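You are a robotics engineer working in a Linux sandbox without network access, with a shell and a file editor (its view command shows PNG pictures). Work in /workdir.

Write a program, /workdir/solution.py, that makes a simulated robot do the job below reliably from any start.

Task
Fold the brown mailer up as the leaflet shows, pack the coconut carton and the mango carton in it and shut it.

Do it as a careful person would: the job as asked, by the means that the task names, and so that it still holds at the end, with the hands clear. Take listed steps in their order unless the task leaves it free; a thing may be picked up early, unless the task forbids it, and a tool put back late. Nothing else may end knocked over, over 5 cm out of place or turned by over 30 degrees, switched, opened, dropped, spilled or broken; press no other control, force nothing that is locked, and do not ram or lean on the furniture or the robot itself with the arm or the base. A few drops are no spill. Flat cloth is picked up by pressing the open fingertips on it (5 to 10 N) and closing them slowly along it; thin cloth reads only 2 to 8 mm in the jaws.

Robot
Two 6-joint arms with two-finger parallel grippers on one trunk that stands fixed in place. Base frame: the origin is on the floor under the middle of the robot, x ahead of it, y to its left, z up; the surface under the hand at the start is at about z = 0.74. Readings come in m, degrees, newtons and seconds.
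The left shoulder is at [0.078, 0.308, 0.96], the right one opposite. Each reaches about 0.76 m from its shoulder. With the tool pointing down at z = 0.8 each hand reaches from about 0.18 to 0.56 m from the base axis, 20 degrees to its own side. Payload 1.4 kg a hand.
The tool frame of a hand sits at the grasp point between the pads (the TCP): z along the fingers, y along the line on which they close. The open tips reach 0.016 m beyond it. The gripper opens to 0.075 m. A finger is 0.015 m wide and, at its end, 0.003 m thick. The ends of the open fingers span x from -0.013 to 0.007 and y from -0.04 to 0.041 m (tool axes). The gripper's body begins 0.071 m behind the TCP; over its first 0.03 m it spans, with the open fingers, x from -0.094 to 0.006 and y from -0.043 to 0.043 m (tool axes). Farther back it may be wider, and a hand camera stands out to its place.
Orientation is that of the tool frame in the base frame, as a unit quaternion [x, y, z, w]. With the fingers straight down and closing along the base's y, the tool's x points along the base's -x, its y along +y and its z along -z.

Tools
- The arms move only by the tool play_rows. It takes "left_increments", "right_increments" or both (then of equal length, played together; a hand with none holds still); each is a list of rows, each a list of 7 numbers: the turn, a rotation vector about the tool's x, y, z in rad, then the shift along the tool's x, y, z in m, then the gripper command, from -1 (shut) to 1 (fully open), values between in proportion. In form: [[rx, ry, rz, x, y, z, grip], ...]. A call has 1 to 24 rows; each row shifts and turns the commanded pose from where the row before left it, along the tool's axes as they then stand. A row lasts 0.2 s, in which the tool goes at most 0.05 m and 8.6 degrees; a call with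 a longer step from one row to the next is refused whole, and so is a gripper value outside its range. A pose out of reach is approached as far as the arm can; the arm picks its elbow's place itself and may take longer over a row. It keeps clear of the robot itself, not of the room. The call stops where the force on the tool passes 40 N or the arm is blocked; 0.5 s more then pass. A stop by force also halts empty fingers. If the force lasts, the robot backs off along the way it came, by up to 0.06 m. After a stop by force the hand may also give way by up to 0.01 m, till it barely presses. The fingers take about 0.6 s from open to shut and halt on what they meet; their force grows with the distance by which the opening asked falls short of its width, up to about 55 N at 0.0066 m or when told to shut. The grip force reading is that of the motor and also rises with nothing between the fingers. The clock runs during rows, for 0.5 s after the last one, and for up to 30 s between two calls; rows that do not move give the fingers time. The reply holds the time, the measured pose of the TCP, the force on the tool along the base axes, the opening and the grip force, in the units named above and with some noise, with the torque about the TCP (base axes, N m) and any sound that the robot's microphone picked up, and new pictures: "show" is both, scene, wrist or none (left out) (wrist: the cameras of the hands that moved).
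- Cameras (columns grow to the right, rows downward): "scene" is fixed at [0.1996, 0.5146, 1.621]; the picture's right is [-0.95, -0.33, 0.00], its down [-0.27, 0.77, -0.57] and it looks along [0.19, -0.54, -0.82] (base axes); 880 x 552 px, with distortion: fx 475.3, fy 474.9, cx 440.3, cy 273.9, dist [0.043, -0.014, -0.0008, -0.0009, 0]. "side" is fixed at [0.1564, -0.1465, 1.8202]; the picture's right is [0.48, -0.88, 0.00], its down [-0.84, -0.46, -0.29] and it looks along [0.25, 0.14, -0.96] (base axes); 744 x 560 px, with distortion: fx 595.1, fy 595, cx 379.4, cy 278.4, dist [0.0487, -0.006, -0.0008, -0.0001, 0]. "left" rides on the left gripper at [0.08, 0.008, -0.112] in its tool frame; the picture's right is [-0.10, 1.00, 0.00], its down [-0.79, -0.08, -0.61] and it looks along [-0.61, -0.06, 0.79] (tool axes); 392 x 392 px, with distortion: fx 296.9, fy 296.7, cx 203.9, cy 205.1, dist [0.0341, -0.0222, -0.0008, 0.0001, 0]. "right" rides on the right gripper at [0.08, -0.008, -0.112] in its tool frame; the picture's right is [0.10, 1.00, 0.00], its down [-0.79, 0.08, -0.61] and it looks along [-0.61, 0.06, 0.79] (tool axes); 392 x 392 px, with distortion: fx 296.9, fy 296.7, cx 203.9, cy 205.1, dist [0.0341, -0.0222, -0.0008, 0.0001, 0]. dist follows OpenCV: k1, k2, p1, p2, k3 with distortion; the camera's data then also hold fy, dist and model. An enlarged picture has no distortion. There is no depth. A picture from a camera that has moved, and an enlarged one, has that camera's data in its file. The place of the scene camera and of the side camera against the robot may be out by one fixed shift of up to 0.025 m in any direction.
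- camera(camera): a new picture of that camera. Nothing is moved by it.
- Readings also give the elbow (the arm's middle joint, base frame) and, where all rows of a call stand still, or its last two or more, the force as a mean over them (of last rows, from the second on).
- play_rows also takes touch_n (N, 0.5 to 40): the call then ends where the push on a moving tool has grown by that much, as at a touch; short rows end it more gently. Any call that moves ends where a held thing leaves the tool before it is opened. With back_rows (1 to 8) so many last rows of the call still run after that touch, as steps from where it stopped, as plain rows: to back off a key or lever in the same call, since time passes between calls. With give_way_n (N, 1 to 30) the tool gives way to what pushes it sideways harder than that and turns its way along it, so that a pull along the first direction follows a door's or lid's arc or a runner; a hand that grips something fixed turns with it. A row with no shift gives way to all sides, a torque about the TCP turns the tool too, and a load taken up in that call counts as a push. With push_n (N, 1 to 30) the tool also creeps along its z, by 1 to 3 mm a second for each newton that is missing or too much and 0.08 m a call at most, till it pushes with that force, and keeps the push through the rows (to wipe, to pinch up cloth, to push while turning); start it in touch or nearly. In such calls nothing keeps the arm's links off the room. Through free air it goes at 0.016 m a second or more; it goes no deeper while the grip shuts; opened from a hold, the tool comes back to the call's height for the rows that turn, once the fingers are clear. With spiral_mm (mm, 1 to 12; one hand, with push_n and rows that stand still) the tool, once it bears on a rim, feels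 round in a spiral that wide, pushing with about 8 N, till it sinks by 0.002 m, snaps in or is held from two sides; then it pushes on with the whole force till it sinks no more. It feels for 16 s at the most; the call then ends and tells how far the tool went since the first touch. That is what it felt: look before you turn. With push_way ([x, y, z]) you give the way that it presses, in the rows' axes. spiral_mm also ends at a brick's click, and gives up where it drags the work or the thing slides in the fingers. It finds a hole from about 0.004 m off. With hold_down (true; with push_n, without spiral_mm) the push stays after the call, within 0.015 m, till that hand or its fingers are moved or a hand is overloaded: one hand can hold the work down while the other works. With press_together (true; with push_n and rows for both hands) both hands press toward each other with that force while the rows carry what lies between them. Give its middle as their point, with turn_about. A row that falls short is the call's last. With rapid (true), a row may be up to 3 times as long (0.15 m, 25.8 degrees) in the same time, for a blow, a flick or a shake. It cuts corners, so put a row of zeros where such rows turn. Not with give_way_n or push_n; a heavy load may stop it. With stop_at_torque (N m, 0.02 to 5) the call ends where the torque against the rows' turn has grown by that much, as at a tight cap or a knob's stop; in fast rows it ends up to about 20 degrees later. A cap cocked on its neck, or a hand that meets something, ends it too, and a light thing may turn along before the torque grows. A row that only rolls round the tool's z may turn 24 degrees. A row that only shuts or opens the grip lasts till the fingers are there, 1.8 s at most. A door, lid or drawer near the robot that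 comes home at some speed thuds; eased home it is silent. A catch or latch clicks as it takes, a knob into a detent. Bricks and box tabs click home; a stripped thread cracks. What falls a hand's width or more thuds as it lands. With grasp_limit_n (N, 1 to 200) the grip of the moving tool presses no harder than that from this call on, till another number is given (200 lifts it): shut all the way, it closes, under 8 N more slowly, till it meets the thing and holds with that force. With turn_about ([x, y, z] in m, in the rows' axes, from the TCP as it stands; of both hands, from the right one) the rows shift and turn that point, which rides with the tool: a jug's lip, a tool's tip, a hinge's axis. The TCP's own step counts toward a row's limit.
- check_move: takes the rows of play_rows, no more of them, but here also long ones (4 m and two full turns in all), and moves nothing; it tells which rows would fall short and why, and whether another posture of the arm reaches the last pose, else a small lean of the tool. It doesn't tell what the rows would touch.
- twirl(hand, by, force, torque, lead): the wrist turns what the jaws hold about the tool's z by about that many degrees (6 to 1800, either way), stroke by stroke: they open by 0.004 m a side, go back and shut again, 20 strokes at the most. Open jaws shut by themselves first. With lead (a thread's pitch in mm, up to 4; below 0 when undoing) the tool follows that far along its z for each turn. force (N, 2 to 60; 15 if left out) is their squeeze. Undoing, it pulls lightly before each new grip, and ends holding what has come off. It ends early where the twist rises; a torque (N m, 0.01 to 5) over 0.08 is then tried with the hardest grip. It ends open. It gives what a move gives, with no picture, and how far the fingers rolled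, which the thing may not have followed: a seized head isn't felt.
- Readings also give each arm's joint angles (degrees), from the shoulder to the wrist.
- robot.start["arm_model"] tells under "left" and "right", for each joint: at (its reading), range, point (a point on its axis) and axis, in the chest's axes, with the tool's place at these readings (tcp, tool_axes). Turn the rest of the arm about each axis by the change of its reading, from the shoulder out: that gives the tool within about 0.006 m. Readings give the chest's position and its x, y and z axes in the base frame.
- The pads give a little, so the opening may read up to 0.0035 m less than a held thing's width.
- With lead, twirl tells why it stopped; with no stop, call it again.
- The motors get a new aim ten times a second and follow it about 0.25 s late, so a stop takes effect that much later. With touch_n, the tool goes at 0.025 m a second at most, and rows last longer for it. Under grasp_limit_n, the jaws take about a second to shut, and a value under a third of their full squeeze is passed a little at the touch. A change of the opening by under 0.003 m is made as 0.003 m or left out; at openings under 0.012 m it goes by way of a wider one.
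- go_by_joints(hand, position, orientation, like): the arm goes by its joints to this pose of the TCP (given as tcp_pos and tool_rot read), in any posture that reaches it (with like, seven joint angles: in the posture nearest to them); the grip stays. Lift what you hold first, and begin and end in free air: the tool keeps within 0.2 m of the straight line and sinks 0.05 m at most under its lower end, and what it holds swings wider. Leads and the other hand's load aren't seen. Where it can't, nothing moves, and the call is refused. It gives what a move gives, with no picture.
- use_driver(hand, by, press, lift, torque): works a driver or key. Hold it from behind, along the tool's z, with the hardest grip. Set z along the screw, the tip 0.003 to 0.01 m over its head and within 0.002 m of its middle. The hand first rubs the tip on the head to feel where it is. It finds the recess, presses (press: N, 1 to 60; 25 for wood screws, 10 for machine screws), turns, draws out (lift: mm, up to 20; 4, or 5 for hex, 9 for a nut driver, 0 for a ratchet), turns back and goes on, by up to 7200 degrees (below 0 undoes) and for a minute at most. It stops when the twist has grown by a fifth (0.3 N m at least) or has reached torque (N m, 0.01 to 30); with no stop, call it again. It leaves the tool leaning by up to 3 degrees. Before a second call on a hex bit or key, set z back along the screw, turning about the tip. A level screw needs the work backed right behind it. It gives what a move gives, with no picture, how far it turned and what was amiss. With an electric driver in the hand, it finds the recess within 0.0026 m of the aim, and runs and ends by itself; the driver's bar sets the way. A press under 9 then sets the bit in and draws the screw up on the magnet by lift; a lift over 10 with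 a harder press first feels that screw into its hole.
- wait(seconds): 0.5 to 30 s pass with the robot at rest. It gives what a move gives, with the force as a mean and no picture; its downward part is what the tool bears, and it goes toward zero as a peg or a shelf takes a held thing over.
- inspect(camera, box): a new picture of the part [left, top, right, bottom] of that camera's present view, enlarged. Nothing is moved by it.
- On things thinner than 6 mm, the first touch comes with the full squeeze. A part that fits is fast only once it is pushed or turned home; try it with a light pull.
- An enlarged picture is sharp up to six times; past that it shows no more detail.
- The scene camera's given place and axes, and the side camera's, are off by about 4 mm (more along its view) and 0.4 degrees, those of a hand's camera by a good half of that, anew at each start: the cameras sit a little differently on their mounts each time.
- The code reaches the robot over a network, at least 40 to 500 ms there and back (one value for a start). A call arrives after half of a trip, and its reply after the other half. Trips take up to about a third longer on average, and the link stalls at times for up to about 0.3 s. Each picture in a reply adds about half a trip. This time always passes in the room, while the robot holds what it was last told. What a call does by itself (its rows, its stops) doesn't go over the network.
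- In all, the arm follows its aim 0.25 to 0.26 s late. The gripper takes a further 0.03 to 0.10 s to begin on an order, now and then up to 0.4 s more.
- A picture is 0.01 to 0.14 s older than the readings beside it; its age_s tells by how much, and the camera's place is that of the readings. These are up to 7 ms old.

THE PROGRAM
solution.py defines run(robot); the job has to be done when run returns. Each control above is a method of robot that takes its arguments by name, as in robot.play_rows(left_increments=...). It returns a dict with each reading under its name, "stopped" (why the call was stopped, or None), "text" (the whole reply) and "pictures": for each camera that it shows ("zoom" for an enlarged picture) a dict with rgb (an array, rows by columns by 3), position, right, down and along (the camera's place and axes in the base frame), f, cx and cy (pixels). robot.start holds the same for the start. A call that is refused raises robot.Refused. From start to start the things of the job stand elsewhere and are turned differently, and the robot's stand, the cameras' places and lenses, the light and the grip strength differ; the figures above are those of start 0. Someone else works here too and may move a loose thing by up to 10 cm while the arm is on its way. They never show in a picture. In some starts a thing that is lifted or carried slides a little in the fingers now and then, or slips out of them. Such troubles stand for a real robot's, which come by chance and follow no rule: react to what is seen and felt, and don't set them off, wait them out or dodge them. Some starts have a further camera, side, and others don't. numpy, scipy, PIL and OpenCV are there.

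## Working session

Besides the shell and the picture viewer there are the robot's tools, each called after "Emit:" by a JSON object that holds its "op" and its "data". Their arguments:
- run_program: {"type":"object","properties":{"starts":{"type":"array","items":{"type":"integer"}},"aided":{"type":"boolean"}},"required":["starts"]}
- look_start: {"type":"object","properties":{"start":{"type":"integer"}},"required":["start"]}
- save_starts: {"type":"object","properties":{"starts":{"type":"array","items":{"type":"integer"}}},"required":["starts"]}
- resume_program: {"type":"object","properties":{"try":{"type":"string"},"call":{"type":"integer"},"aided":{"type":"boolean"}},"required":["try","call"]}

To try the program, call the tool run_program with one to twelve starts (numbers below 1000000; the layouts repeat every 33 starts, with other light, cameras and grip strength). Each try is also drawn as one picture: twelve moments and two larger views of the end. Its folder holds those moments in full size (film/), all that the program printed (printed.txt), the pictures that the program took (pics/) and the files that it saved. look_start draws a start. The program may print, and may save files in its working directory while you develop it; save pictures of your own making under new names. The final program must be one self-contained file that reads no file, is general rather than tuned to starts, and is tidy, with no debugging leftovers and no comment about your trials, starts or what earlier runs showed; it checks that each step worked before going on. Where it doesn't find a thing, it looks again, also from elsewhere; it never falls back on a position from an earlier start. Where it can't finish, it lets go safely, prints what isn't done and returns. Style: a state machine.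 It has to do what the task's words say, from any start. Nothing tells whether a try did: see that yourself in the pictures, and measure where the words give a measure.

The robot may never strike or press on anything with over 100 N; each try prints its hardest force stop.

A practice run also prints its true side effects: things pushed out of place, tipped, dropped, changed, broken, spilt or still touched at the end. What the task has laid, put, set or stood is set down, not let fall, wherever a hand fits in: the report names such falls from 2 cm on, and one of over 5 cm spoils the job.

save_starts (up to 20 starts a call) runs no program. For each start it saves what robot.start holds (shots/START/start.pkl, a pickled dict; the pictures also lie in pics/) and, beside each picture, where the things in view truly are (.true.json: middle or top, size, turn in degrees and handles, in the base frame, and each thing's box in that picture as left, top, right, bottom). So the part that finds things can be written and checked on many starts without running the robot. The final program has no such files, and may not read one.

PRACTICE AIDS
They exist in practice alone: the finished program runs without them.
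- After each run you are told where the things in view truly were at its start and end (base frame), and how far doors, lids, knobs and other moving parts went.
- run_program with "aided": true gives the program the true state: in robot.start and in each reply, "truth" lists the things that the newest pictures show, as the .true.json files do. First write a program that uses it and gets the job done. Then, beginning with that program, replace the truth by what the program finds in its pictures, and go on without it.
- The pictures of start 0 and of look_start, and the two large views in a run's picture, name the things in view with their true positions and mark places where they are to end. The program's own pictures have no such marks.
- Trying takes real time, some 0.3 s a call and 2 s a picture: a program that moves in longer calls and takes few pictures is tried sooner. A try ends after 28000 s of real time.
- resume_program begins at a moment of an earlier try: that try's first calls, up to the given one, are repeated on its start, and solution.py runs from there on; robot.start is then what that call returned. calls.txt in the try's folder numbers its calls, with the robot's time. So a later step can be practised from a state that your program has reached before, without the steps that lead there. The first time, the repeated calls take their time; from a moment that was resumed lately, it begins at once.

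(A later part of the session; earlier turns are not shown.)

```bash
cd /workdir && cat src/d_bench.py
```

```text
# ---------------------------------------------------------------- the work place

# Places (u, v, z) and attitudes from which each hand's camera looks at the flat blank.
HIGH_LOOKS = ((110, 0, 150, 270, 0, 0), (60, -70, 110, 0, 12, 270), (130, 0, 110, 315, 30, 330), (20, 10, 120, 280, 0, 0))
LOW_LOOKS = ((30, -90, 70, 0, 12, 270), (40, -10, 70, 0, 15, 270), (100, -50, 60, 0, 45, 0), (130, 85, 60, 270, 12, 0),
             (90, 30, 70, 270, 40, 275), (215, 0, 60, 270, 12, 0), (130, 0, 80, 270, 60, 345), (80, 0, 70, 270, 25, 270),
             (20, 30, 80, 315, 0, 0))
# Those from which it looks at the flaps while the walls are folded, and at the box that they make.
FLAP_LOOKS = ((140, -70, 140, 305, 0, 0), (170, -20, 150, 5, 0, 0))
BOX_LOOKS = ((200, -30, 170, 350, 30, 0), (160, -60, 150, 310, 25, 330))
HUB = np.array([0.0, 50.0, 0.0])    # middle of the smallest circle round the blank
# Spots, clear of edges and creases, by which a fingertip can slide the blank.
DRAG_SPOTS = np.array([(side * u, v, 0) for side in (1, -1) for u, v in (
    (196, 24), (196, -24), (125, 30), (125, -30), (114, 88), (114, -88), (106, 182), (45, 256), (55, 200), (55, 148),
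    (55, 88), (55, 0), (55, -88))], float)
HAND_BOXES = np.array([((-94, -50, -220), (30, 50, -45)), ((-50, -48, -45), (7, 48, 0)), ((6, -25, -160), (104, 25, -115))])
# Ways to take a carton: lean of the hand along it, tilt across it, skew against it.
UPRIGHT_GRASP = [(0, 0, 0)]     # only an upright hand passes the open lid
ANY_GRASPS = [(lean, tilt, skew) for lean in (0, 12, 24, 34, 42, -12, -24) for tilt in (0, 7, -7, 14, -14)
              for skew in (0, 15, -15, 28, -28)]


def grasp_axes(camera, lean, tilt):
    return spin(heading(camera), tilt) @ attitude(camera, lean, camera)


def drag_pose(arm, tip):
    """The closed fingertips at a point; a hand that leant any further would jam when it is pushed along."""
    x, y, _ = shoulder_of(arm.side) - tip
    return Pose(tip, attitude(180, np.interp(np.hypot(x, y), (420, 470), (0, 7)), azimuth_of((x, y))))


def hand_room(pose, points):
    """How far the open hand keeps from these points."""
    local = (points - pose.tip) @ pose.axes
    return np.maximum(HAND_BOXES[:, :1] - local, local - HAND_BOXES[:, 1:]).max(axis=2).min(initial=99.0)


def distance(points, others):
    return cKDTree(others[:, :2]).query(points[:, :2])[0].min()


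class Load(NamedTuple):
    """The carton that an arm holds, and the pose in which it was taken."""
    name: str
    arm: Arm
    taken: Pose


class Bench:
    """The robot and what it knows of the table: finds things, and lays them out for the work."""

    def __init__(self, robot):
        self.link = Link(robot)
        self.arms = self.link.arms
        self.scene = self.table = self.box = self.station = self.load = None
        self.angles, self.cartons, self.trims = {}, {}, {}

    def hands(self, side=1):
        """The hand of that side, and the other."""
        left, right = (Hand(arm, self.box) for arm in self.arms)
        return (right, left) if side > 0 else (left, right)

    def aside(self, arm, azimuth=100.0):
        """Swings an arm out to its side, where it hides nothing."""
        out = -arm.side * azimuth
        pose = Pose(shoulder_of(arm.side) + 260 * heading(out), attitude(out + 180), OPEN)
        if np.linalg.norm(arm.target().tip - pose.tip) > 30:
            self.lift(arm)
            arm.swing(pose, 45)

    def lift(self, arm, height=90.0):
        if arm.target().tip[2] < height - 10:
            arm.follow([arm.within_reach(arm.target().moved((height - arm.target().tip[2]) * UP))])

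    def view(self, camera, trim=0.0):
        view = View(self.link.call("camera", camera=camera)["pictures"][camera])
        for arm in self.arms:
            if arm.name == camera:
                tip, axes = arm.reading()
                view.hide(tip + hand_shape(arm.gap()) @ axes.T, 9)
                view.camera = view.camera.moved(error_terms(arm.side, tip, axes) @ arm.model + trim, tip)
        if camera == "scene" and self.scene:
            view.camera = self.scene
        for arm in self.arms:
            if arm.name != camera:
                tip, axes = arm.pose()[:2]
                view.hide_balls(arm_balls(arm.side, tip, axes))
                view.hide(tip + hand_shape(arm.gap()) @ axes.T, 8)
        return view

    def overview(self):
        for arm in self.arms:
            self.aside(arm)
        return self.view("scene")

    def spot_blank(self, view):
        """Where the scene picture shows the flat blank, and the camera's change that suits it there."""
        frame, _ = find(view, MAILER, {}, Frame(440, 0, 0), 280, 180)
        change, _, agree, seen = fit_outline(view, frame, frame.origin, np.zeros(6), SCENE_SPREAD, (8, 6, 4, 3))
        if agree < max(100, 0.7 * seen):
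            raise Failed("the flat mailer isn't to be seen")
        return frame.moved(-change[3], -change[4], -np.degrees(change[2])), change[5]

    def calibrate(self, looks):
        """Learns the errors of both arms and of the scene camera from pictures of the flat blank."""
        before, _ = self.spot_blank(self.overview())
        calibration = Calibration(self.arms, before)
        stand = before if self.station else Frame(np.clip(before.x, 378, 430), np.clip(before.y, -70, 70), -90)
        for arm in self.arms:
            hand, taken = Hand(arm, stand), 0
            for place in looks:
                hand.look_from(place)
                taken += calibration.add(arm, self.raw_view(arm), place)
            self.aside(arm)
            if taken < 0.6 * len(looks):
                raise Failed(f"the {arm.name} hand's camera doesn't show the flat mailer")
        view = self.view("scene")
        after, height = self.spot_blank(view)
        if np.linalg.norm(after.origin - before.origin) > 4 or abs(wrap(after.yaw - before.yaw)) > 1:
            raise Failed("the mailer has been moved")
        self.box, self.trims = calibration.frame, calibration.trims()
        change = np.r_[0, 0, np.radians(wrap(self.box.yaw - after.yaw)), self.box.origin - after.origin + height * UP]
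        change = fit_outline(view, self.box, after.origin, change, SCENE_SPREAD, (6, 4, 3))[0]
        self.scene = view.camera = view.camera.moved(change, after.origin)
        return view

    def raw_view(self, arm):
        view = View(self.link.call("camera", camera=arm.name)["pictures"][arm.name])
        tip, axes = arm.reading()
        view.hide(tip + hand_shape(arm.gap()) @ axes.T, 9)
        return view

    def sighting(self, name, view, x, y, reach):
        """The frame within a reach of a place at which a picture best shows a carton, and how well."""
        if self.angles:
            view.hide(MAILER.pieces(self.box, self.angles), 2)
        return find(view, CARTONS[name], {}, Frame(x, y, 0), reach, 90)

    def spot_carton(self, name, view, x, y):
        frame, agree = self.sighting(name, view, x, y, 140)
        if agree > 0.66:
            self.cartons[name] = frame
        return agree > 0.66

    def look_for_carton(self, name, x, y):
        """Looks at a place on the table with a hand's camera."""
        arm, other = (hand.arm for hand in self.hands(1 if y < 0 else -1))
        spot = np.array([x, y, 0.0])
        back = unit((shoulder_of(arm.side) - spot) * [1, 1, 0])
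        self.aside(other)
        self.lift(arm)
        arm.swing(arm.within_reach(Pose(spot + 70 * back + 100 * UP, attitude(azimuth_of(back)), OPEN)), rest=2)
        return self.spot_carton(name, self.view(arm.name), x, y)

    def likely_places(self, name):
        """Where a carton was last, where the scene picture shows its like, and then all over the table."""
        if name in self.cartons:
            yield self.cartons[name].origin[:2]
        view = self.overview()
        sightings = sorted((self.sighting(name, view, 480, y, 330) for y in (300, -300)), key=lambda each: -each[1])
        yield from (frame.origin[:2] for frame, agree in sightings if agree > 0.5)
        yield from ((x, side * y) for side in (1, -1) for x, y in ((420, 400), (580, 400), (560, 200), (380, 200)))

    def seek_carton(self, name):
        if not any(self.look_for_carton(name, *place) for place in self.likely_places(name)):
            raise Failed(f"the {name} carton isn't to be seen")

    def survey(self):
        """Finds the things, and the place where both hands reach the mailer best and the table has room for it."""
        view = self.calibrate(HIGH_LOOKS)
        view.hide(MAILER.pieces(self.box), 6)
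        for name, shape in CARTONS.items():
            self.seek_carton(name)
            view.hide(shape.pieces(self.cartons[name]), 6)
        self.table = Table(view)
        self.station = Frame(np.clip(min(max(378, self.table.near + 95), self.table.depth(0, 160) - 294), 355, 402), 0, -90)

    def grasp_of(self, carton, grasps):
        """The best of these ways to take a carton across its width: room, arm, pose, lean and tilt."""
        best, card = (-np.inf,), MAILER.rim(self.box, self.angles)
        card = card[card[:, 2] > 15]
        for lean, tilt, skew in sorted(grasps, key=lambda grasp: np.abs(grasp) @ [1, 3, 2]):
            for arm in self.arms:
                for camera in (carton.yaw + skew, carton.yaw + skew + 180):
                    pose = Pose(carton.origin + (8 + 0.5 * abs(tilt)) * UP, grasp_axes(camera, lean, tilt), OPEN)
                    over = pose.moved(45 * UP)
                    room = min(arm.room(pose), arm.room(over), hand_room(pose, card), hand_room(over, card),
                               self.table.room(pose.tip + HAND_CORNERS @ pose.axes.T), carton.y * -arm.side + 40)
                    best = max(best, (room, arm, pose, lean, tilt), key=lambda each: each[0])
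            if best[0] > 10:
                break
        return best

    def take(self, name, grasps):
        """Looks at a carton from close by and grips it; tells how the hand leans and tilts."""
        for _ in range(3):
            self.seek_carton(name)
            carton = self.cartons[name]
            room, arm, pose, lean, tilt = self.grasp_of(carton, grasps)
            if room < 1:
                raise Failed(f"the {name} carton is out of reach")
            self.aside(self.hands(-arm.side)[0].arm)
            self.lift(arm, 55)
            arm.swing(pose.moved(45 * UP), 25)
            arm.learn()
            arm.follow([pose.moved(26 * UP)], step=15, rest=1)
            arm.settle(2.0)
            if fit([self.view(arm.name)], CARTONS[name], carton, {}, 2.0, (8, 5, 3), share=0.0)[2] > 0.45:
                break
        else:
            raise Failed(f"the {name} carton isn't under the hand")
        arm.follow([pose], step=8, rest=1)
        arm.settle(3.0)
        arm.grip(0, 8, grasp_limit_n=10)
        self.load = Load(name, arm, pose)
        self.check_load()
        return lean, tilt

    def check_load(self):
        name, arm, _ = self.load
        if not 38 < arm.gap() < 54:
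            self.load = None
            raise Failed(f"the {name} carton isn't in the hand")

    def carry(self, pose, step=20.0):
        self.load.arm.swing(pose, step)
        self.check_load()

    def set_down(self, pose, opening=OPEN):
        """Lowers the carton from over its place till it rests there, and lets go of it."""
        arm = self.load.arm
        arm.learn()
        self.carry(pose.moved(28 * UP), 15)
        arm.settle(2.0)
        self.carry(pose.moved(10 * UP), 8)
        self.carry(pose.moved(-4 * UP), 4)
        arm.grip(opening, grasp_limit_n=200)
        self.load = None

    def put_back(self):
        """Sets the carton that a hand still holds down where it was taken."""
        arm, place = self.load.arm, self.load.taken._replace(opening=0.0)
        hand, now = self.hands(arm.side)[0], arm.target()._replace(opening=0.0)
        if np.linalg.norm(hand.place()[:2]) < 200:
            for u, v, z in ((hand.place()[0], -6, 104), (180, -20, 104), (270, -25, 46)):
                self.carry(now._replace(tip=self.box.world(hand.mirror * (u, v, z))))
        self.carry(place.moved(38 * UP))
        self.set_down(place)

    def free_room(self, carton, swept):
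        """How far a carton lies from the blank's way and from where the hands will work."""
        outline = CARTONS["mango"].rim(carton)
        return min(distance(outline, swept) - 20, np.linalg.norm(outline - self.station.origin, axis=1).min() - 300,
                   np.linalg.norm(outline - self.turning_place(), axis=1).min() - 265)

    def put_aside(self, name, swept):
        lean, tilt = self.take(name, ANY_GRASPS)
        _, arm, taken = self.load
        others = [CARTONS[other].rim(frame) for other, frame in self.cartons.items() if other != name]

        def pose_at(spot):
            return Pose(spot.origin + taken.tip[2] * UP, grasp_axes(spot.yaw, lean, tilt))

        def merit(spot):
            outline = CARTONS[name].rim(spot)
            room = min(self.free_room(spot, swept), self.table.margin(outline) - 15, 2 * arm.room(pose_at(spot)),
                       arm.room(Pose(spot.origin + 55 * UP, attitude(spot.yaw))), *(distance(outline, other) - 50 for other in others))
            return min(room, 25) - np.hypot(spot.x - 460, abs(spot.y) - 380) / 20

        spot = max((Frame(x, -arm.side * y, 180 + arm.side * yaw) for x in range(340, 581, 40)
                    for y in range(350, 501, 30) for yaw in (0, -30, 30)), key=merit)
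        self.carry(taken._replace(opening=0).moved(38 * UP), 12)
        self.carry(pose_at(spot).moved(38 * UP))
        self.set_down(pose_at(spot))
        self.cartons[name] = spot
        arm.shift(45 * UP, step=15)

    def turning_place(self):
        """Where the blank's hub can be while it is turned, with all of the blank on the table if that may be."""
        hubs = [np.array([x, self.station.y, 0]) for x in range(400, 501, 5)]
        return min(hubs, key=lambda hub: abs(hub[0] - max(430, self.table.near + 215))
                   + 5 * max(0.0, 262 - self.table.room(hub[None])))

    def slide(self, goal, share, turn):
        """The frames in which the blank's hub goes a share of the way to a goal while it turns."""
        hub, frames = self.box.world(HUB), []
        for done in np.linspace(0, 1, 13):
            yaw = self.box.yaw + done * turn
            middle = hub + (goal - hub) * share * min(1, done * (1 + abs(turn) / 70))
            frames.append(Frame(*(middle - spin(UP, yaw) @ HUB)[:2], yaw))
        return frames

    def plan_drag(self):
        """The frames of the longest next slide toward the station, and the spot for each hand that takes part."""
        turn = wrap(self.station.yaw - self.box.yaw)
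        goal = self.station.world(HUB) if abs(turn) < 30 else self.turning_place()
        way = np.linalg.norm(goal - self.box.world(HUB))
        slides = [(share, part * np.clip(turn, -70, 70)) for share in (1, 0.6, 0.3) for part in (1, 0.75, 0.5, 0.25, 0)]
        for share, part in sorted(slides, key=lambda each: -each[0] * way - 2 * abs(each[1])):
            frames = self.slide(goal, share, part)
            paths = np.array([frame.world(DRAG_SPOTS) for frame in frames])
            left, right = (np.minimum(paths[..., 0] - max(self.table.near + 18, 283), 492 - np.linalg.norm(
                (paths - shoulder_of(arm.side))[..., :2], axis=-1)).min(axis=0) for arm in self.arms)
            apart = (paths[:, :, None, 1] - paths[:, None, :, 1]).min(axis=0) - 195
            room = np.minimum(np.minimum.outer(left, right), apart)
            if room.max() > 0:
                merit = np.where(room > 0, np.minimum(room, 30) + apart / 10, 0)
                return frames, dict(zip(self.arms, DRAG_SPOTS[list(np.unravel_index(merit.argmax(), merit.shape))]))
        arm, frames = self.hands(-np.sign(self.box.world(HUB)[1]))[0].arm, self.slide(goal, 0.6, 0)
        if min(arm.room(drag_pose(arm, frame.world(HUB))) for frame in frames) < 3:
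            raise Failed("the mailer is out of reach")
        return frames, {arm: HUB - 12 * BACK}

    def drag(self, frames, spots, force=10.0):
        """Slides the flat blank through the frames with each hand's fingertips pressed on a spot of it."""
        ways = {}
        for arm, spot in spots.items():
            poses = [drag_pose(arm, frame.world(spot) + CARD * UP) for frame in frames]
            arm.swing(poses[0].moved(55 * UP))
            arm.learn()
            arm.follow([poses[0].moved(20 * UP)], rest=1)
            arm.learn(5.0)
            pulls = [arm.exerting(pose, force * (0.6 * unit(pose.tip - last.tip + 1e-6) - 0.8 * UP))
                     for last, pose in zip(poses, poses[1:])]
            ways[arm] = [arm.exerting(poses[0], -0.8 * force * UP)] * 6 + pulls + pulls[-1:] * 2
            ways[arm] += [arm.exerting(poses[-1], -0.8 * force * UP)]
        self.link.play({arm: arm.rows([way[0]._replace(strain=np.zeros(6))], 0, 3) for arm, way in ways.items()})
        steady = {arm: arm.steady for arm in ways}
        with suppress(Blocked):
            if not self.link.play({arm: arm.rows(way, 0, 1) for arm, way in ways.items()}, push_n=force):
                for arm in ways:
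                    arm.stay_on_line(arm.aim, arm.sent, -UP, force / STIFFNESS)
        for arm in ways:
            arm.steady = steady[arm]
        self.link.play({arm: arm.rows([arm.target().moved(50 * UP)], 0, 4) for arm in ways})

    def in_place(self, slack=0.0):
        x, y, _ = self.box.origin - self.station.origin
        turn = wrap(self.box.yaw - self.station.yaw)
        return -5 - slack < x < 8 + slack and abs(y) < 15 + slack and abs(turn) < 3 + slack / 3

    def lay_out(self):
        """Brings the blank to the station, with the cartons out of the way."""
        for _ in range(16):
            view = self.overview()
            self.box, _ = self.spot_blank(view)
            for name, carton in self.cartons.items():
                self.spot_carton(name, view, carton.x, carton.y)
            frames, spots = ([self.box], None) if self.in_place() else self.plan_drag()
            swept = np.concatenate([MAILER.rim(frame) for frame in frames])
            in_way = [name for name, carton in self.cartons.items()
                      if self.free_room(carton, swept) < 0 or self.grasp_of(carton, UPRIGHT_GRASP)[0] < 6]
            if in_way:
                self.put_aside(in_way[0], swept)
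            elif spots:
                self.drag(frames, spots)
            else:
                return
        raise Failed("the mailer can't be brought into place")

    def measure(self):
        """Calibrates again at the station, in the postures of the work."""
        self.calibrate(FLAP_LOOKS + LOW_LOOKS + BOX_LOOKS)
        if not self.in_place(9):
            raise Failed("the mailer isn't in its place")

    def angle(self, name, side=0):
        return self.angles.get((name, side), 0.0)

    def look(self, side, moved):
        """A hand's camera tells where the mailer is and how some creases stand; each has the angle expected, or None."""
        hand, views = self.hands(side)[0], []
        for place in BOX_LOOKS if self.angle("inner", -1) > 75 else FLAP_LOOKS:
            hand.look_from(place)
            views.append(self.view(hand.arm.name, self.trims.get((hand.arm.name, place), 0.0)))
        expected = self.angles | {key: angle for key, angle in moved.items() if angle is not None}
        frame, angles, agree = read_mailer(views, self.box, expected, list(moved))
        for guess in (expected, self.angles):
            if agree < 0.52:
                others = [read_mailer(views, place, guess, list(moved)) for place in mailer_places(views, self.box, guess)]
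                frame, angles, agree = max((frame, angles, agree), *others, key=lambda each: each[2])
        if agree < 0.45:
            raise Failed("the mailer isn't to be seen where it was")
        shift = np.linalg.norm(frame.origin - self.box.origin)
        self.box, self.angles = frame, angles
        return self.look(side, dict.fromkeys(moved)) if shift > 25 else views
```

```bash
cd /workdir && cat src/b_see.py
```

```text
# ---------------------------------------------------------------- pictures

CARD = 2.6              # thickness of the board
# Edges of the right half of the flat blank against the table, counter-clockwise; then its slots.
BLANK_EDGES = (
    [(11, -120.3), (90.5, -120.3), (90.5, -118.5), (118, -116.5), (142.5, -102), (142.5, -64), (139, -60.4)],
    [(143, -58.4), (157.3, -58.4), (157.3, -54.5), (224.8, -51.2), (224.8, -41)],
    [(224.8, -19), (224.8, 19)],
    [(224.8, 41), (224.8, 51.2), (157.3, 54.5), (157.3, 58.4), (143, 58.4)],
    [(139, 60.4), (142.5, 64), (142.5, 102), (118, 116.5), (100, 117.8)],
    [(100, 128.5), (110, 136), (120, 146), (128, 157), (136, 170), (136, 205), (82, 224.5), (82, 230.5)],
    [(77, 232), (77, 266), (75, 275), (70, 282), (62, 286), (55, 287), (0, 287)],
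    [(84.4, 18), (84.4, 42), (88.9, 42), (88.9, 18), (84.4, 18)],
    [(84.4, -42), (84.4, -18), (88.9, -18), (88.9, -42), (84.4, -42)],
)
# A finger's section: distance from its tip, reach of its slanted side, thickness.
FINGER_SHAPE = ((0, -5, 3), (8, -13, 4), (30, -36, 8), (42, -50, 14), (60, -76, 22), (68, -94, 25), (78, -94, 25))
SCENE_SPREAD = np.array([0.007] * 3 + [15.0] * 3)     # of the scene camera's turn (rad) and shift


def edge_samples(lines, step):
    """Points along the lines and their mirror images, with outward normals."""
    points, normals = [], []
    for line in lines:
        for a, b in zip(np.array(line, float), np.array(line[1:], float)):
            count = int(np.linalg.norm(b - a) / step)
            du, dv = unit(b - a)
            for share in (np.arange(count) + 0.5) / max(count, 1):
                u, v = a + share * (b - a)
                points += [(u, v, CARD), (-u, v, CARD)]
                normals += [(dv, -du, 0), (-dv, -du, 0)]
    return np.array(points), np.array(normals)


BLANK_POINTS, BLANK_NORMALS = edge_samples(BLANK_EDGES, 4.0)


def hand_shape(gap):
    """Convex pieces of a gripper, from its fingertips in tool axes."""
    pieces = [[(x, sign * (gap / 2 + y), -back) for back, slant, thick in pair
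               for x in (slant, 6.5) for y in (0, thick)]
              for sign in (1, -1) for pair in zip(FINGER_SHAPE, FINGER_SHAPE[1:])]
    pieces.append([(x, y, z) for x in (-94, 6) for y in (-46, 46) for z in (-117, -78)])
    return np.array(pieces, float)


def arm_balls(side, tip, axes):
    """Balls (middle, radius) that cover an arm and its hand camera."""
    joints = [point for point, _ in posture(side, tip, axes)[0][:5]]
    chain = zip(joints, joints[1:] + [tip - 115 * axes[:, 2]], (65, 58, 52, 50, 52))
    balls = [(a + share * (b - a), radius) for a, b, radius in chain for share in np.linspace(0, 1, 9)]
    return balls + [(tip + axes @ [x, 0, -135], 34) for x in (30, 60, 90)]


class Camera:
    """A pinhole camera with distortion; the rows of axes are right, down and along."""

    def __init__(self, origin, axes, lens):
        self.origin, self.axes, self.lens = origin, axes, lens

    @classmethod
    def of(cls, picture):
        lens = (picture["f"], picture.get("fy", picture["f"]), picture["cx"], picture["cy"],
                *picture.get("dist", (0, 0, 0, 0, 0)))
        return cls(np.array(picture["position"]) * 1000 - TABLE,
                   np.array([picture["right"], picture["down"], picture["along"]]), lens)

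    def moved(self, change, pivot):
        turn = rotation(change[:3])
        return Camera(pivot + turn @ (self.origin - pivot) + change[3:], self.axes @ turn.T, self.lens)

    def depth(self, points):
        return (points - self.origin) @ self.axes[2]

    def project(self, points):
        fx, fy, cx, cy, k1, k2, p1, p2, k3 = self.lens
        seen = (points - self.origin) @ self.axes.T
        depth = np.maximum(seen[..., 2], 5.0)
        x, y = seen[..., 0] / depth, seen[..., 1] / depth
        r2 = np.minimum(x * x + y * y, 1.5)
        scale = 1 + r2 * (k1 + r2 * (k2 + r2 * k3))
        return np.stack([fx * (x * scale + 3 * p2 * x * x + 2 * p1 * x * y + p2 * y * y) + cx,
                         fy * (y * scale + 3 * p1 * y * y + 2 * p2 * x * y + p1 * x * x) + cy], axis=-1)


class View:
    """A picture, its camera, and where the robot hides the scene in it."""

    def __init__(self, picture):
        self.rgb = np.asarray(picture["rgb"])
        self.camera = Camera.of(picture)
        self.log = np.log(cv2.GaussianBlur(self.rgb.astype(np.float32), (0, 0), 1.0) + 4)
        red, green, blue = np.moveaxis(self.log, 2, 0)
        self.likeness = {"mailer": 3 * green - red - blue, "coconut": blue - red, "mango": red - blue + (green - blue) / 2}
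        self.cardness, self.light = self.likeness["mailer"], (red + green) / 2
        self.hidden = np.zeros(self.rgb.shape[:2], np.uint8)

    def hide(self, pieces, margin):
        mask = np.zeros_like(self.hidden)
        for piece in pieces:
            outline = np.clip(self.camera.project(piece), -5000, 5000).astype(np.int32)
            cv2.fillConvexPoly(mask, cv2.convexHull(outline), 1)
        self.hidden |= cv2.dilate(mask, np.ones((2 * margin + 1,) * 2, np.uint8))

    def hide_balls(self, balls):
        for middle, radius in balls:
            depth, distance = self.camera.depth(middle), np.linalg.norm(middle - self.camera.origin)
            if depth > 0.5 * distance:
                size = self.camera.lens[0] * radius * distance / depth ** 2
                cv2.circle(self.hidden, tuple(self.camera.project(middle).astype(int).tolist()), int(size), 1, -1)

    def sample(self, image, pixels):
        return map_coordinates(image, [pixels[..., 1], pixels[..., 0]], order=1, mode="nearest")

    def clear(self, pixels):
        return map_coordinates(self.hidden, [pixels[..., 1], pixels[..., 0]], order=0, cval=1) == 0


def across_edges(camera, points, normals):
    """Pixels of edge points on the table, and the outward directions across the edges there."""
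    pixels = camera.project(points)
    along = camera.project(points + np.cross(UP, normals)) - pixels
    across = along[:, ::-1] * [1, -1] / np.linalg.norm(along, axis=1, keepdims=True)
    outward = np.sign(((camera.project(points + normals) - pixels) * across).sum(axis=1))
    return pixels, across * outward[:, None]


def peak(profiles):
    """Place (in samples, between them too) and height of each row's maximum."""
    index = profiles[:, 1:-1].argmax(axis=1) + 1
    before, top, after = (profiles[np.arange(len(index)), index + k] for k in (-1, 0, 1))
    return index + np.clip((after - before) / np.maximum(4 * top - 2 * before - 2 * after, 1e-6), -1, 1), top


def fit_outline(view, frame, pivot, start, spread, windows):
    """The change of the camera's pose that lays the flat blank's outline on its picture.

    Returns the change, its information matrix, and how many of how many edge points agree."""
    points, normals = frame.world(BLANK_POINTS), BLANK_NORMALS @ frame.axes.T
    change = np.array(start, float)
    for window in windows:
        camera = view.camera.moved(change, pivot)
        pixels, across = across_edges(camera, points, normals)
        seen = view.clear(pixels) & (camera.depth(points) > 50)
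        if seen.sum() < 20:
            return change, np.zeros((6, 6)), 0, 1
        pixels, across = pixels[seen], across[seen]
        offsets = np.arange(-window - 2, window + 2.1, 0.5)
        grid = pixels[:, None] + offsets[:, None] * across[:, None]
        values, clear = view.sample(view.cardness, grid), view.clear(grid)
        place, height = peak((values[:, :-4] - values[:, 4:]) * (clear[:, :-4] & clear[:, 4:]))
        found = height > 0.08
        edges = (pixels + (offsets[2] + place[:, None] / 2) * across)[found]
        used, across = points[seen][found], across[found]

        def misfit(x):
            off = ((view.camera.moved(x, pivot).project(used) - edges) * across).sum(axis=1)
            return np.r_[off, (x - start) / spread * window / 4]

        fit = least_squares(misfit, change, loss="cauchy", f_scale=window / 6, x_scale=spread)
        change = fit.x
    return change, fit.jac.T @ fit.jac * 2, int((np.abs(fit.fun[:-6]) < 1.2).sum()), int(seen.sum())


def coarse_turn(view, frame, change, pivot, reach):
    """Adds to a camera's change the pan and tilt, of up to reach pixels, that best match the outline."""
    camera = view.camera.moved(change, pivot)
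    points = frame.world(BLANK_POINTS)
    pixels, across = across_edges(camera, points, BLANK_NORMALS @ frame.axes.T)
    ahead = camera.depth(points) > 50
    steps = np.arange(-reach, reach + 1, 3)
    slides = np.stack(np.meshgrid(steps, steps), axis=-1).reshape(-1, 1, 2)
    inner, outer = pixels[ahead] - 5 * across[ahead] + slides, pixels[ahead] + 5 * across[ahead] + slides
    contrast = np.clip(view.sample(view.cardness, inner) - view.sample(view.cardness, outer), -0.3, 0.3)
    right, down = slides[(contrast * view.clear(inner) * view.clear(outer)).sum(axis=1).argmax(), 0]
    turn = (camera.axes[0] * down - camera.axes[1] * right) / camera.lens[0]
    return change + np.r_[turn, np.cross(turn, pivot - camera.origin)]


class Calibration:
    """Both arms' error models and the flat blank's place, from hand-camera pictures of the blank."""

    def __init__(self, arms, frame):
        self.arms, self.first, self.frame = arms, frame, frame
        self.size = len(ARM_SPREAD)
        self.normal = np.diag(1 / np.r_[ARM_SPREAD, ARM_SPREAD, 0.05, 20, 20] ** 2)
        self.pull, self.values = np.zeros((2, 2 * self.size + 3))
        self.pictures = {}

    def add(self, arm, view, place):
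        """Takes in one picture; tells whether the blank was recognised in it."""
        tip, axes = arm.reading()
        terms = np.zeros((6, len(self.values)))
        first = self.size * self.arms.index(arm)
        terms[:, first:first + self.size] = error_terms(arm.side, tip, axes)
        terms[:, -3] = -np.r_[UP, np.cross(UP, tip - self.first.origin)]
        terms[3:5, -2:] = -np.eye(2)
        expected = terms @ self.values
        spread = np.array([0.06] * 3 + [10.0] * 3)
        for start in (expected, coarse_turn(view, self.first, expected, tip, 72)):
            change, information, agree, seen = fit_outline(view, self.first, tip, start, spread,
                                                           (24, 18, 13, 9, 6, 4, 3, 3))
            if agree > max(50, 0.75 * seen):
                break
        else:
            return False
        weight = np.linalg.inv(np.linalg.inv(information) + np.diag([0.0035 ** 2] * 3 + [0.6 ** 2] * 3))
        self.pictures[arm.name, place] = terms, change, information
        self.normal += terms.T @ weight @ terms
        self.pull += terms.T @ weight @ change
        self.values = np.linalg.solve(self.normal, self.pull)
        for k, each in enumerate(self.arms):
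            each.model = self.values[k * self.size:(k + 1) * self.size]
        yaw, x, y = self.values[-3:]
        self.frame = self.first.moved(x, y, np.degrees(yaw))
        return True

    def trims(self):
        """For each arm and place, the change of the camera's pose there that the model leaves over."""
        doubt = np.diag([0.006 ** -2] * 3 + [1.5 ** -2] * 3)
        return {key: np.linalg.solve(information + doubt, information @ (change - terms @ self.values))
                for key, (terms, change, information) in self.pictures.items()}


# ---------------------------------------------------------------- things made of flat panels

def whole(half):
    return half + [(-u, v) for u, v in half[::-1]]


EAR_OUTLINE = [(89.5, 60.4), (139, 60.4), (142.5, 64), (142.5, 102), (118, 116.5), (89.5, 118.5)]
# The mailer's panels as they lie in the blank: parent, place of the crease, outline.
MIDDLE_PANELS = {
    "floor": (None, 0.0, whole([(93.2, -56.5), (93.2, 56.5)])),
    "front": ("floor", -56.5, whole([(90.5, -120.3), (90.5, -56.5)])),
    "back": ("floor", 56.5, whole([(90.5, 56.5), (90.5, 119.4)])),
    "lid": ("back", 119.4, whole([(82.5, 119.4), (82.5, 229.8)])),
    "tuck": ("lid", 229.1, whole([(77, 229.1), (77, 266), (75, 275), (70, 282), (62, 286), (55, 287)])),
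}
SIDE_PANELS = {
    "outer": ("floor", 93.2, [(93.2, -58.4), (157.3, -58.4), (157.3, 58.4), (93.2, 58.4)]),
    "rim": ("outer", 156.3, [(156.3, -54.5), (163, -54.3), (163, 54.3), (156.3, 54.5)]),
    "inner": ("rim", 163.0, [(163, -54.3), (224.8, -51.2), (224.8, 51.2), (163, 54.3)]),
    "front ear": ("front", 89.5, [(u, -v) for u, v in EAR_OUTLINE]),
    "back ear": ("back", 89.5, EAR_OUTLINE),
    "wing": ("lid", 82.0, [(82, 122), (100, 128.5), (110, 136), (120, 146), (128, 157), (136, 170), (136, 205),
                           (82, 224.5)]),
}
CREASE_RANGE = {"front": (0, 112), "back": (0, 112), "lid": (-45, 97), "tuck": (-12, 130), "outer": (0, 97), "rim": (0, 97),
                "inner": (-12, 115), "front ear": (-60, 140), "back ear": (-15, 140), "wing": (-15, 130)}


class Shape:
    """Convex panels, each with an outline in its own plane."""

    def __init__(self, name, outlines, thickness):
        self.name, self.thickness = name, thickness
        self.sides, samples = [], []
        for index, outline in enumerate(outlines):
            corners = np.array(outline, float)
            runs = np.roll(corners, -1, axis=0) - corners
            normals = runs[:, ::-1] * [1, -1] / np.linalg.norm(runs, axis=1, keepdims=True)
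            normals *= np.sign(normals[0] @ (corners[0] - corners.mean(axis=0)))
            self.sides.append((normals, (normals * corners).sum(axis=1)))
            for corner, run, normal in zip(corners, runs, normals):
                count = int(np.linalg.norm(run) / 4)
                samples += [(index, *(corner + run * (k + 0.5) / count), 0, *normal, 0) for k in range(count)]
        samples = np.array(samples)
        self.owner, self.points, self.normals = samples[:, 0].astype(int), samples[:, 1:4], samples[:, 4:]

    def places(self, frame, angles):
        """Each panel's axes and origin in the world."""
        axes, origins = (np.array(each) for each in zip(*self.layout(angles)))
        return frame.axes @ axes, frame.world(origins)

    def rim(self, frame, angles=None, owner=None, local=None):
        """The world's points that lie so on these panels; if none are given, all along the panels' edges."""
        owner, local = (self.owner, self.points) if owner is None else (owner, local)
        axes, origins = self.places(frame, angles or {})
        return origins[owner] + np.einsum("nij,nj->ni", axes[owner], local)

    def pieces(self, frame, angles=None):
        points = self.rim(frame, angles)
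        return [points[self.owner == index] for index in range(len(self.sides))]

    def hits(self, places, eye, points):
        """Where the ray to each point first meets a panel, as a share of the way there; and which panel."""
        shares = np.full((len(self.sides), len(points)), np.inf)
        for index, ((normals, offsets), axes, origin) in enumerate(zip(self.sides, *places)):
            start, rays = (eye - origin) @ axes, (points - eye) @ axes
            share = -start[2] / np.where(np.abs(rays[:, 2]) < 1e-6, 1e-6, rays[:, 2])
            inside = ((start[:2] + share[:, None] * rays[:, :2]) @ normals.T < offsets + 0.5).all(axis=1) & (share > 0)
            shares[index, inside] = share[inside]
        return shares.min(axis=0), shares.argmin(axis=0)

    def edges(self, frame, angles, eye):
        """The edge points seen from an eye that have something else behind them, or lie at the foot of a wall."""
        places = self.places(frame, angles)
        axes, origins = places[0][self.owner], places[1][self.owner]
        points = origins + np.einsum("nij,nj->ni", axes, self.points)
        normals, faces = np.einsum("nij,nj->ni", axes, self.normals), axes[:, :, 2]
        distance = np.linalg.norm(points - eye, axis=1)
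        facing = ((eye - points) * faces).sum(axis=1) / distance
        outward = np.cross(points - eye, np.cross(faces, normals))
        length = np.linalg.norm(outward, axis=1)
        outward *= (np.sign((outward * normals).sum(axis=1)) / (length + 1e-9))[:, None]
        lift = np.sign((outward * faces).sum(axis=1)) * self.thickness / 2
        lift[(points[:, 2] < self.thickness) & (faces[:, 2] > 0.99)] = self.thickness / 2
        front, _ = self.hits(places, eye, points + lift[:, None] * faces)
        behind, other = self.hits(places, eye, points + lift[:, None] * faces + 3 * outward)
        gap = (behind - 1) * distance
        apart = gap > 3 + 5 / np.maximum(np.abs(facing), 0.1)
        foot = ~apart & (np.abs(places[0][other, 2, 2]) > np.abs(faces[:, 2]) + 0.5) & (np.abs(facing) > 0.1)
        local = self.points + np.where(foot[:, None], (np.sign(facing)[:, None] * UP - self.normals) * self.thickness / 2,
                                       lift[:, None] * UP)
        seen = ((front - 1) * distance > -5) & (apart | foot) & (length > 0.3 * distance)
        return Edges(self.owner[seen], local[seen], (origins + np.einsum("nij,nj->ni", axes, local))[seen], outward[seen],
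                     np.isinf(gap[seen]))


class Edges(NamedTuple):
    """Edge points: their panel, place on it and in the world, outward way, and whether the room is behind."""
    owner: np.ndarray
    local: np.ndarray
    points: np.ndarray
    outward: np.ndarray
    free: np.ndarray


class Mailer(Shape):
    """Its creases are named by their flap and its side: 1 right, -1 left, 0 middle."""
    contrast, shading = 0.3, 3.0

    def __init__(self):
        self.panels = {(name, 0): panel for name, panel in MIDDLE_PANELS.items()}
        self.panels.update({(name, side): (parent, side * crease, [(side * u, v) for u, v in outline])
                            for side in (1, -1) for name, (parent, crease, outline) in SIDE_PANELS.items()})
        super().__init__("mailer", [outline for _, _, outline in self.panels.values()], CARD)

    def layout(self, angles):
        places = {}
        for (name, side), (parent, crease, _) in self.panels.items():
            axes, origin = places.get((parent, side)) or places.get((parent, 0), (np.eye(3), CARD / 2 * UP))
            angle = angles.get((name, side), 0.0) * np.sign(crease)
            c, s = cosd(angle), sind(angle)
            turn = np.array([[c, 0, -s], [0, 1, 0], [s, 0, c]] if side else [[1, 0, 0], [0, c, -s], [0, s, c]])
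            point = crease * np.eye(3)[0 if side else 1]
            places[name, side] = axes @ turn, origin + axes @ (point - turn @ point)
        return places.values()


class Carton(Shape):
    SIZE = np.array([108.0, 46.0, 21.0])
    contrast, shading = 0.9, 0.0

    def __init__(self, name):
        self.faces, outlines = [], []
        for order in ((0, 1, 2), (1, 2, 0), (2, 0, 1)):
            (a, b, c), axes = self.SIZE[list(order)] / 2, np.eye(3)[:, order]
            for sign in (1, -1):
                self.faces.append((axes, sign * c * axes[:, 2] + self.SIZE[2] / 2 * UP))
                outlines.append(whole([(a, -b), (a, b)]))
        super().__init__(name, outlines, 0.0)

    def layout(self, angles):
        return self.faces


MAILER = Mailer()
CARTONS = {name: Carton(name) for name in ("coconut", "mango")}


def search(view, shape, angles, frame, reach, turns, cell=4.0):
    """The frame, within a reach and turns of this one, at which a thing's outline best shows; and how well."""
    eye, steps = view.camera.origin, int(reach / cell)
    half = steps + int(480 / cell)
    spots = frame.origin + cell * np.stack([*np.mgrid[-half:half + 1, -half:half + 1], np.zeros((2 * half + 1,) * 2)], -1)
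    pixels = view.camera.project(spots)
    top = view.sample(view.likeness[shape.name], pixels).astype(np.float32)
    top[~view.clear(pixels) | (view.camera.depth(spots) < 50)] = np.nan
    best = (-np.inf, frame)
    for turn in turns:
        edges = shape.edges(frame.moved(0, 0, turn), angles, eye)
        every = np.flatnonzero(edges.free & (edges.points[:, 2] < 0.5 * eye[2]))
        every = every[::len(every) // 120 + 1]
        cells = []
        for offset in (-1.3 * cell, 1.3 * cell):
            rays = edges.points[every] + offset * edges.outward[every] - eye
            ground = eye - rays * (eye[2] - frame.z) / rays[:, 2:] - frame.origin
            cells.append(np.clip(np.rint(ground[:, :2] / cell).astype(int) + half - steps, 0, 2 * (half - steps)))
        score = np.zeros((2 * steps + 1,) * 2)
        for (a, b), (c, d) in zip(*cells):
            step = top[a:a + len(score), b:b + len(score)] - top[c:c + len(score), d:d + len(score)]
            score += np.nan_to_num(np.clip(step / shape.contrast, -1, 1)) / len(every)
        x, y = cell * (np.array(np.unravel_index(score.argmax(), score.shape)) - steps)
        best = max(best, (score.max(), frame.moved(x, y, turn)), key=lambda each: each[0])
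    return best[::-1]


def match(view, shape, edges, window):
    """For edge points in plain view: their index, the nearby pixel that shows an edge, the way across, and its strength."""
    camera = view.camera
    pixels = camera.project(edges.points)
    seen = np.flatnonzero(view.clear(pixels) & (camera.depth(edges.points) > 50) & (edges.free | (shape.shading > 0)))
    pixels, points, outward = pixels[seen], edges.points[seen], edges.outward[seen]
    along = camera.project(points + np.cross(points - camera.origin, outward) / 300) - pixels
    across = along[:, ::-1] * [1, -1] / (np.linalg.norm(along, axis=1, keepdims=True) + 1e-9)
    across *= np.sign(((camera.project(points + outward) - pixels) * across).sum(axis=1))[:, None]
    offsets = np.arange(-window - 2, window + 2.1, 0.5)
    grid = pixels[:, None] + offsets[:, None] * across[:, None]
    hue, light, clear = view.sample(view.likeness[shape.name], grid), view.sample(view.light, grid), view.clear(grid)
    steps = np.maximum((hue[:, :-4] - hue[:, 4:]) * edges.free[seen, None] / shape.contrast,
                       np.abs(light[:, :-4] - light[:, 4:]) * shape.shading)
    place, height = peak(steps * (clear[:, :-4] & clear[:, 4:]))
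    return seen, pixels + (offsets[2] + place[:, None] / 2) * across, across, height


def support(views, shape, frame, angles):
    """How much more the pictures speak for a thing's edges than against them; each spot of a picture counts once."""
    total = 0.0
    for view in views:
        _, pixels, _, strength = match(view, shape, shape.edges(frame, angles, view.camera.origin), 1.5)
        crowd = cKDTree(pixels).query_ball_point(pixels, 6.0, return_length=True)
        total += (3 * (np.minimum(strength, 0.6) - 0.3) / np.maximum(crowd, 3)).sum()
    return total


def fit(views, shape, frame, angles, doubt, windows, loose=(), share=0.5):
    """Moves a thing and its loose creases till its edges lie on those in the pictures.

    Tells the frame, the angles and the share of edges that agree; a share of its outline should be in view."""
    spread = np.array([doubt, doubt, doubt / 2] + [5.0] * len(loose))
    values, agree = np.zeros(len(spread)), 0.0

    def state(x):
        return frame.moved(*x[:3]), {**angles, **{key: angles.get(key, 0.0) + by for key, by in zip(loose, x[3:])}}

    for window in windows:
        found, count = [], 0
        for view in views:
            edges = shape.edges(*state(values), view.camera.origin)
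            seen, pixels, across, strength = match(view, shape, edges, window)
            good, count = strength > 0.25, count + max(len(seen), share * edges.free.sum())
            found.append((view.camera, edges.owner[seen[good]], edges.local[seen[good]], pixels[good], across[good]))
        if sum(len(each[1]) for each in found) < 12:
            return frame, angles, 0.0

        def misfit(x):
            off = [((camera.project(shape.rim(*state(x), owner, local)) - pixels) * across).sum(axis=1)
                   for camera, owner, local, pixels, across in found]
            return np.concatenate(off + [x / spread * window / 4])

        result = least_squares(misfit, values, loss="cauchy", f_scale=window / 4, x_scale=spread, xtol=1e-3, ftol=1e-3)
        values, agree = result.x, (np.abs(result.fun[:-len(spread)]) < 2.0).sum() / count
    return *state(values), agree


def read_mailer(views, frame, angles, moved):
    """The mailer's frame and angles, near those expected save for the creases just moved; and the share of edges that agree."""
    frame, angles, _ = fit(views, MAILER, frame, angles, 6.0, (12, 8, 5, 3))
    for key in moved + moved[:-1]:
        expected = angles.get(key, 0.0)
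        angles = max(({**angles, key: angle} for angle in np.arange(*CREASE_RANGE[key[0]], 3.0)),
                     key=lambda each: support(views, MAILER, frame, each) - 0.03 * abs(each[key] - expected))
    return fit(views, MAILER, frame, angles, 4.0, (6, 4, 3, 3), moved, 0.2)


def mailer_places(views, frame, angles):
    """The likeliest frames of a folded mailer that has been pushed away from this one."""
    shifts, found = np.mgrid[-105:106:5, -105:106:5, :1].reshape(3, -1).T, []
    for turn in np.arange(-24, 25, 4):
        score = 0.0
        for view in views:
            edges = Edges(*(each[::4] for each in MAILER.edges(frame.moved(0, 0, turn), angles, view.camera.origin)))
            inner, outer = (view.camera.project(edges.points + by * edges.outward + shifts[:, None]) for by in (-3.5, 3.5))
            hue, light = (view.sample(image, inner) - view.sample(image, outer) for image in (view.cardness, view.light))
            steps = np.maximum(hue * edges.free / MAILER.contrast, np.abs(light) * MAILER.shading)
            score += ((np.minimum(steps, 0.8) - 0.3) * view.clear(inner) * view.clear(outer)).sum(axis=1)
        found.append((score.max(), frame.moved(*shifts[score.argmax(), :2], turn)))
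    return [frame for _, frame in sorted(found, key=lambda each: -each[0])[:3]]


def find(view, shape, angles, frame, reach, turn):
    """Looks for a thing within a reach and a turn of a frame; tells its frame and the share of edges that agree."""
    step = 10 if isinstance(shape, Carton) else 5
    frame, _ = search(view, shape, angles, frame, reach, np.arange(-turn, turn + 1, step), 5.0)
    frame, _ = search(view, shape, angles, frame, 16, np.linspace(-step, step, 7), 2.5)
    return fit([view], shape, frame, angles, 6.0, (6, 4, 3))[::2]


class Table:
    """What the scene picture shows of the table's top: its near edge, its margins, and what stands at its back."""
    CELL = 5.0

    def __init__(self, view):
        x, y = np.mgrid[150:950:self.CELL, -650:650:self.CELL]
        cells = np.stack([x, y, 0 * x], axis=-1)
        pixels = view.camera.project(cells)
        red, green, blue = (view.sample(view.log[..., k], pixels) for k in range(3))
        seen = view.clear(pixels)
        wood = seen & (x > 320) & (x < 620) & (np.abs(y) < 440)
        grey = red - green < 0.6 * np.median((red - green)[wood])
        yellow = 2 * green - red - blue > np.median((2 * green - red - blue)[wood]) + 0.065
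        other = cv2.morphologyEx((seen & (grey | yellow)).astype(np.uint8), cv2.MORPH_OPEN, np.ones((3, 3))) > 0
        middle = np.abs(y) < 400
        beyond = (other & middle).sum(axis=1) > 0.5 * (seen & middle).sum(axis=1)
        self.near = x[beyond & (x[:, 0] < 400), 0].max(initial=150.0) + self.CELL
        self.bounds = cKDTree(np.r_[cells[other], cells[-1]][:, :2])
        self.stand = cKDTree(np.r_[cells[other & middle & (x > 520)], cells[-1]][:, :2])

    def margin(self, points):
        return self.bounds.query(points[..., :2])[0].min()

    def room(self, points):
        return self.stand.query(points[..., :2])[0].min()

    def depth(self, y, width):
        """How far ahead the table is free in a lane."""
        return self.stand.data[np.abs(self.stand.data[:, 1] - y) < width / 2, 0].min()
```

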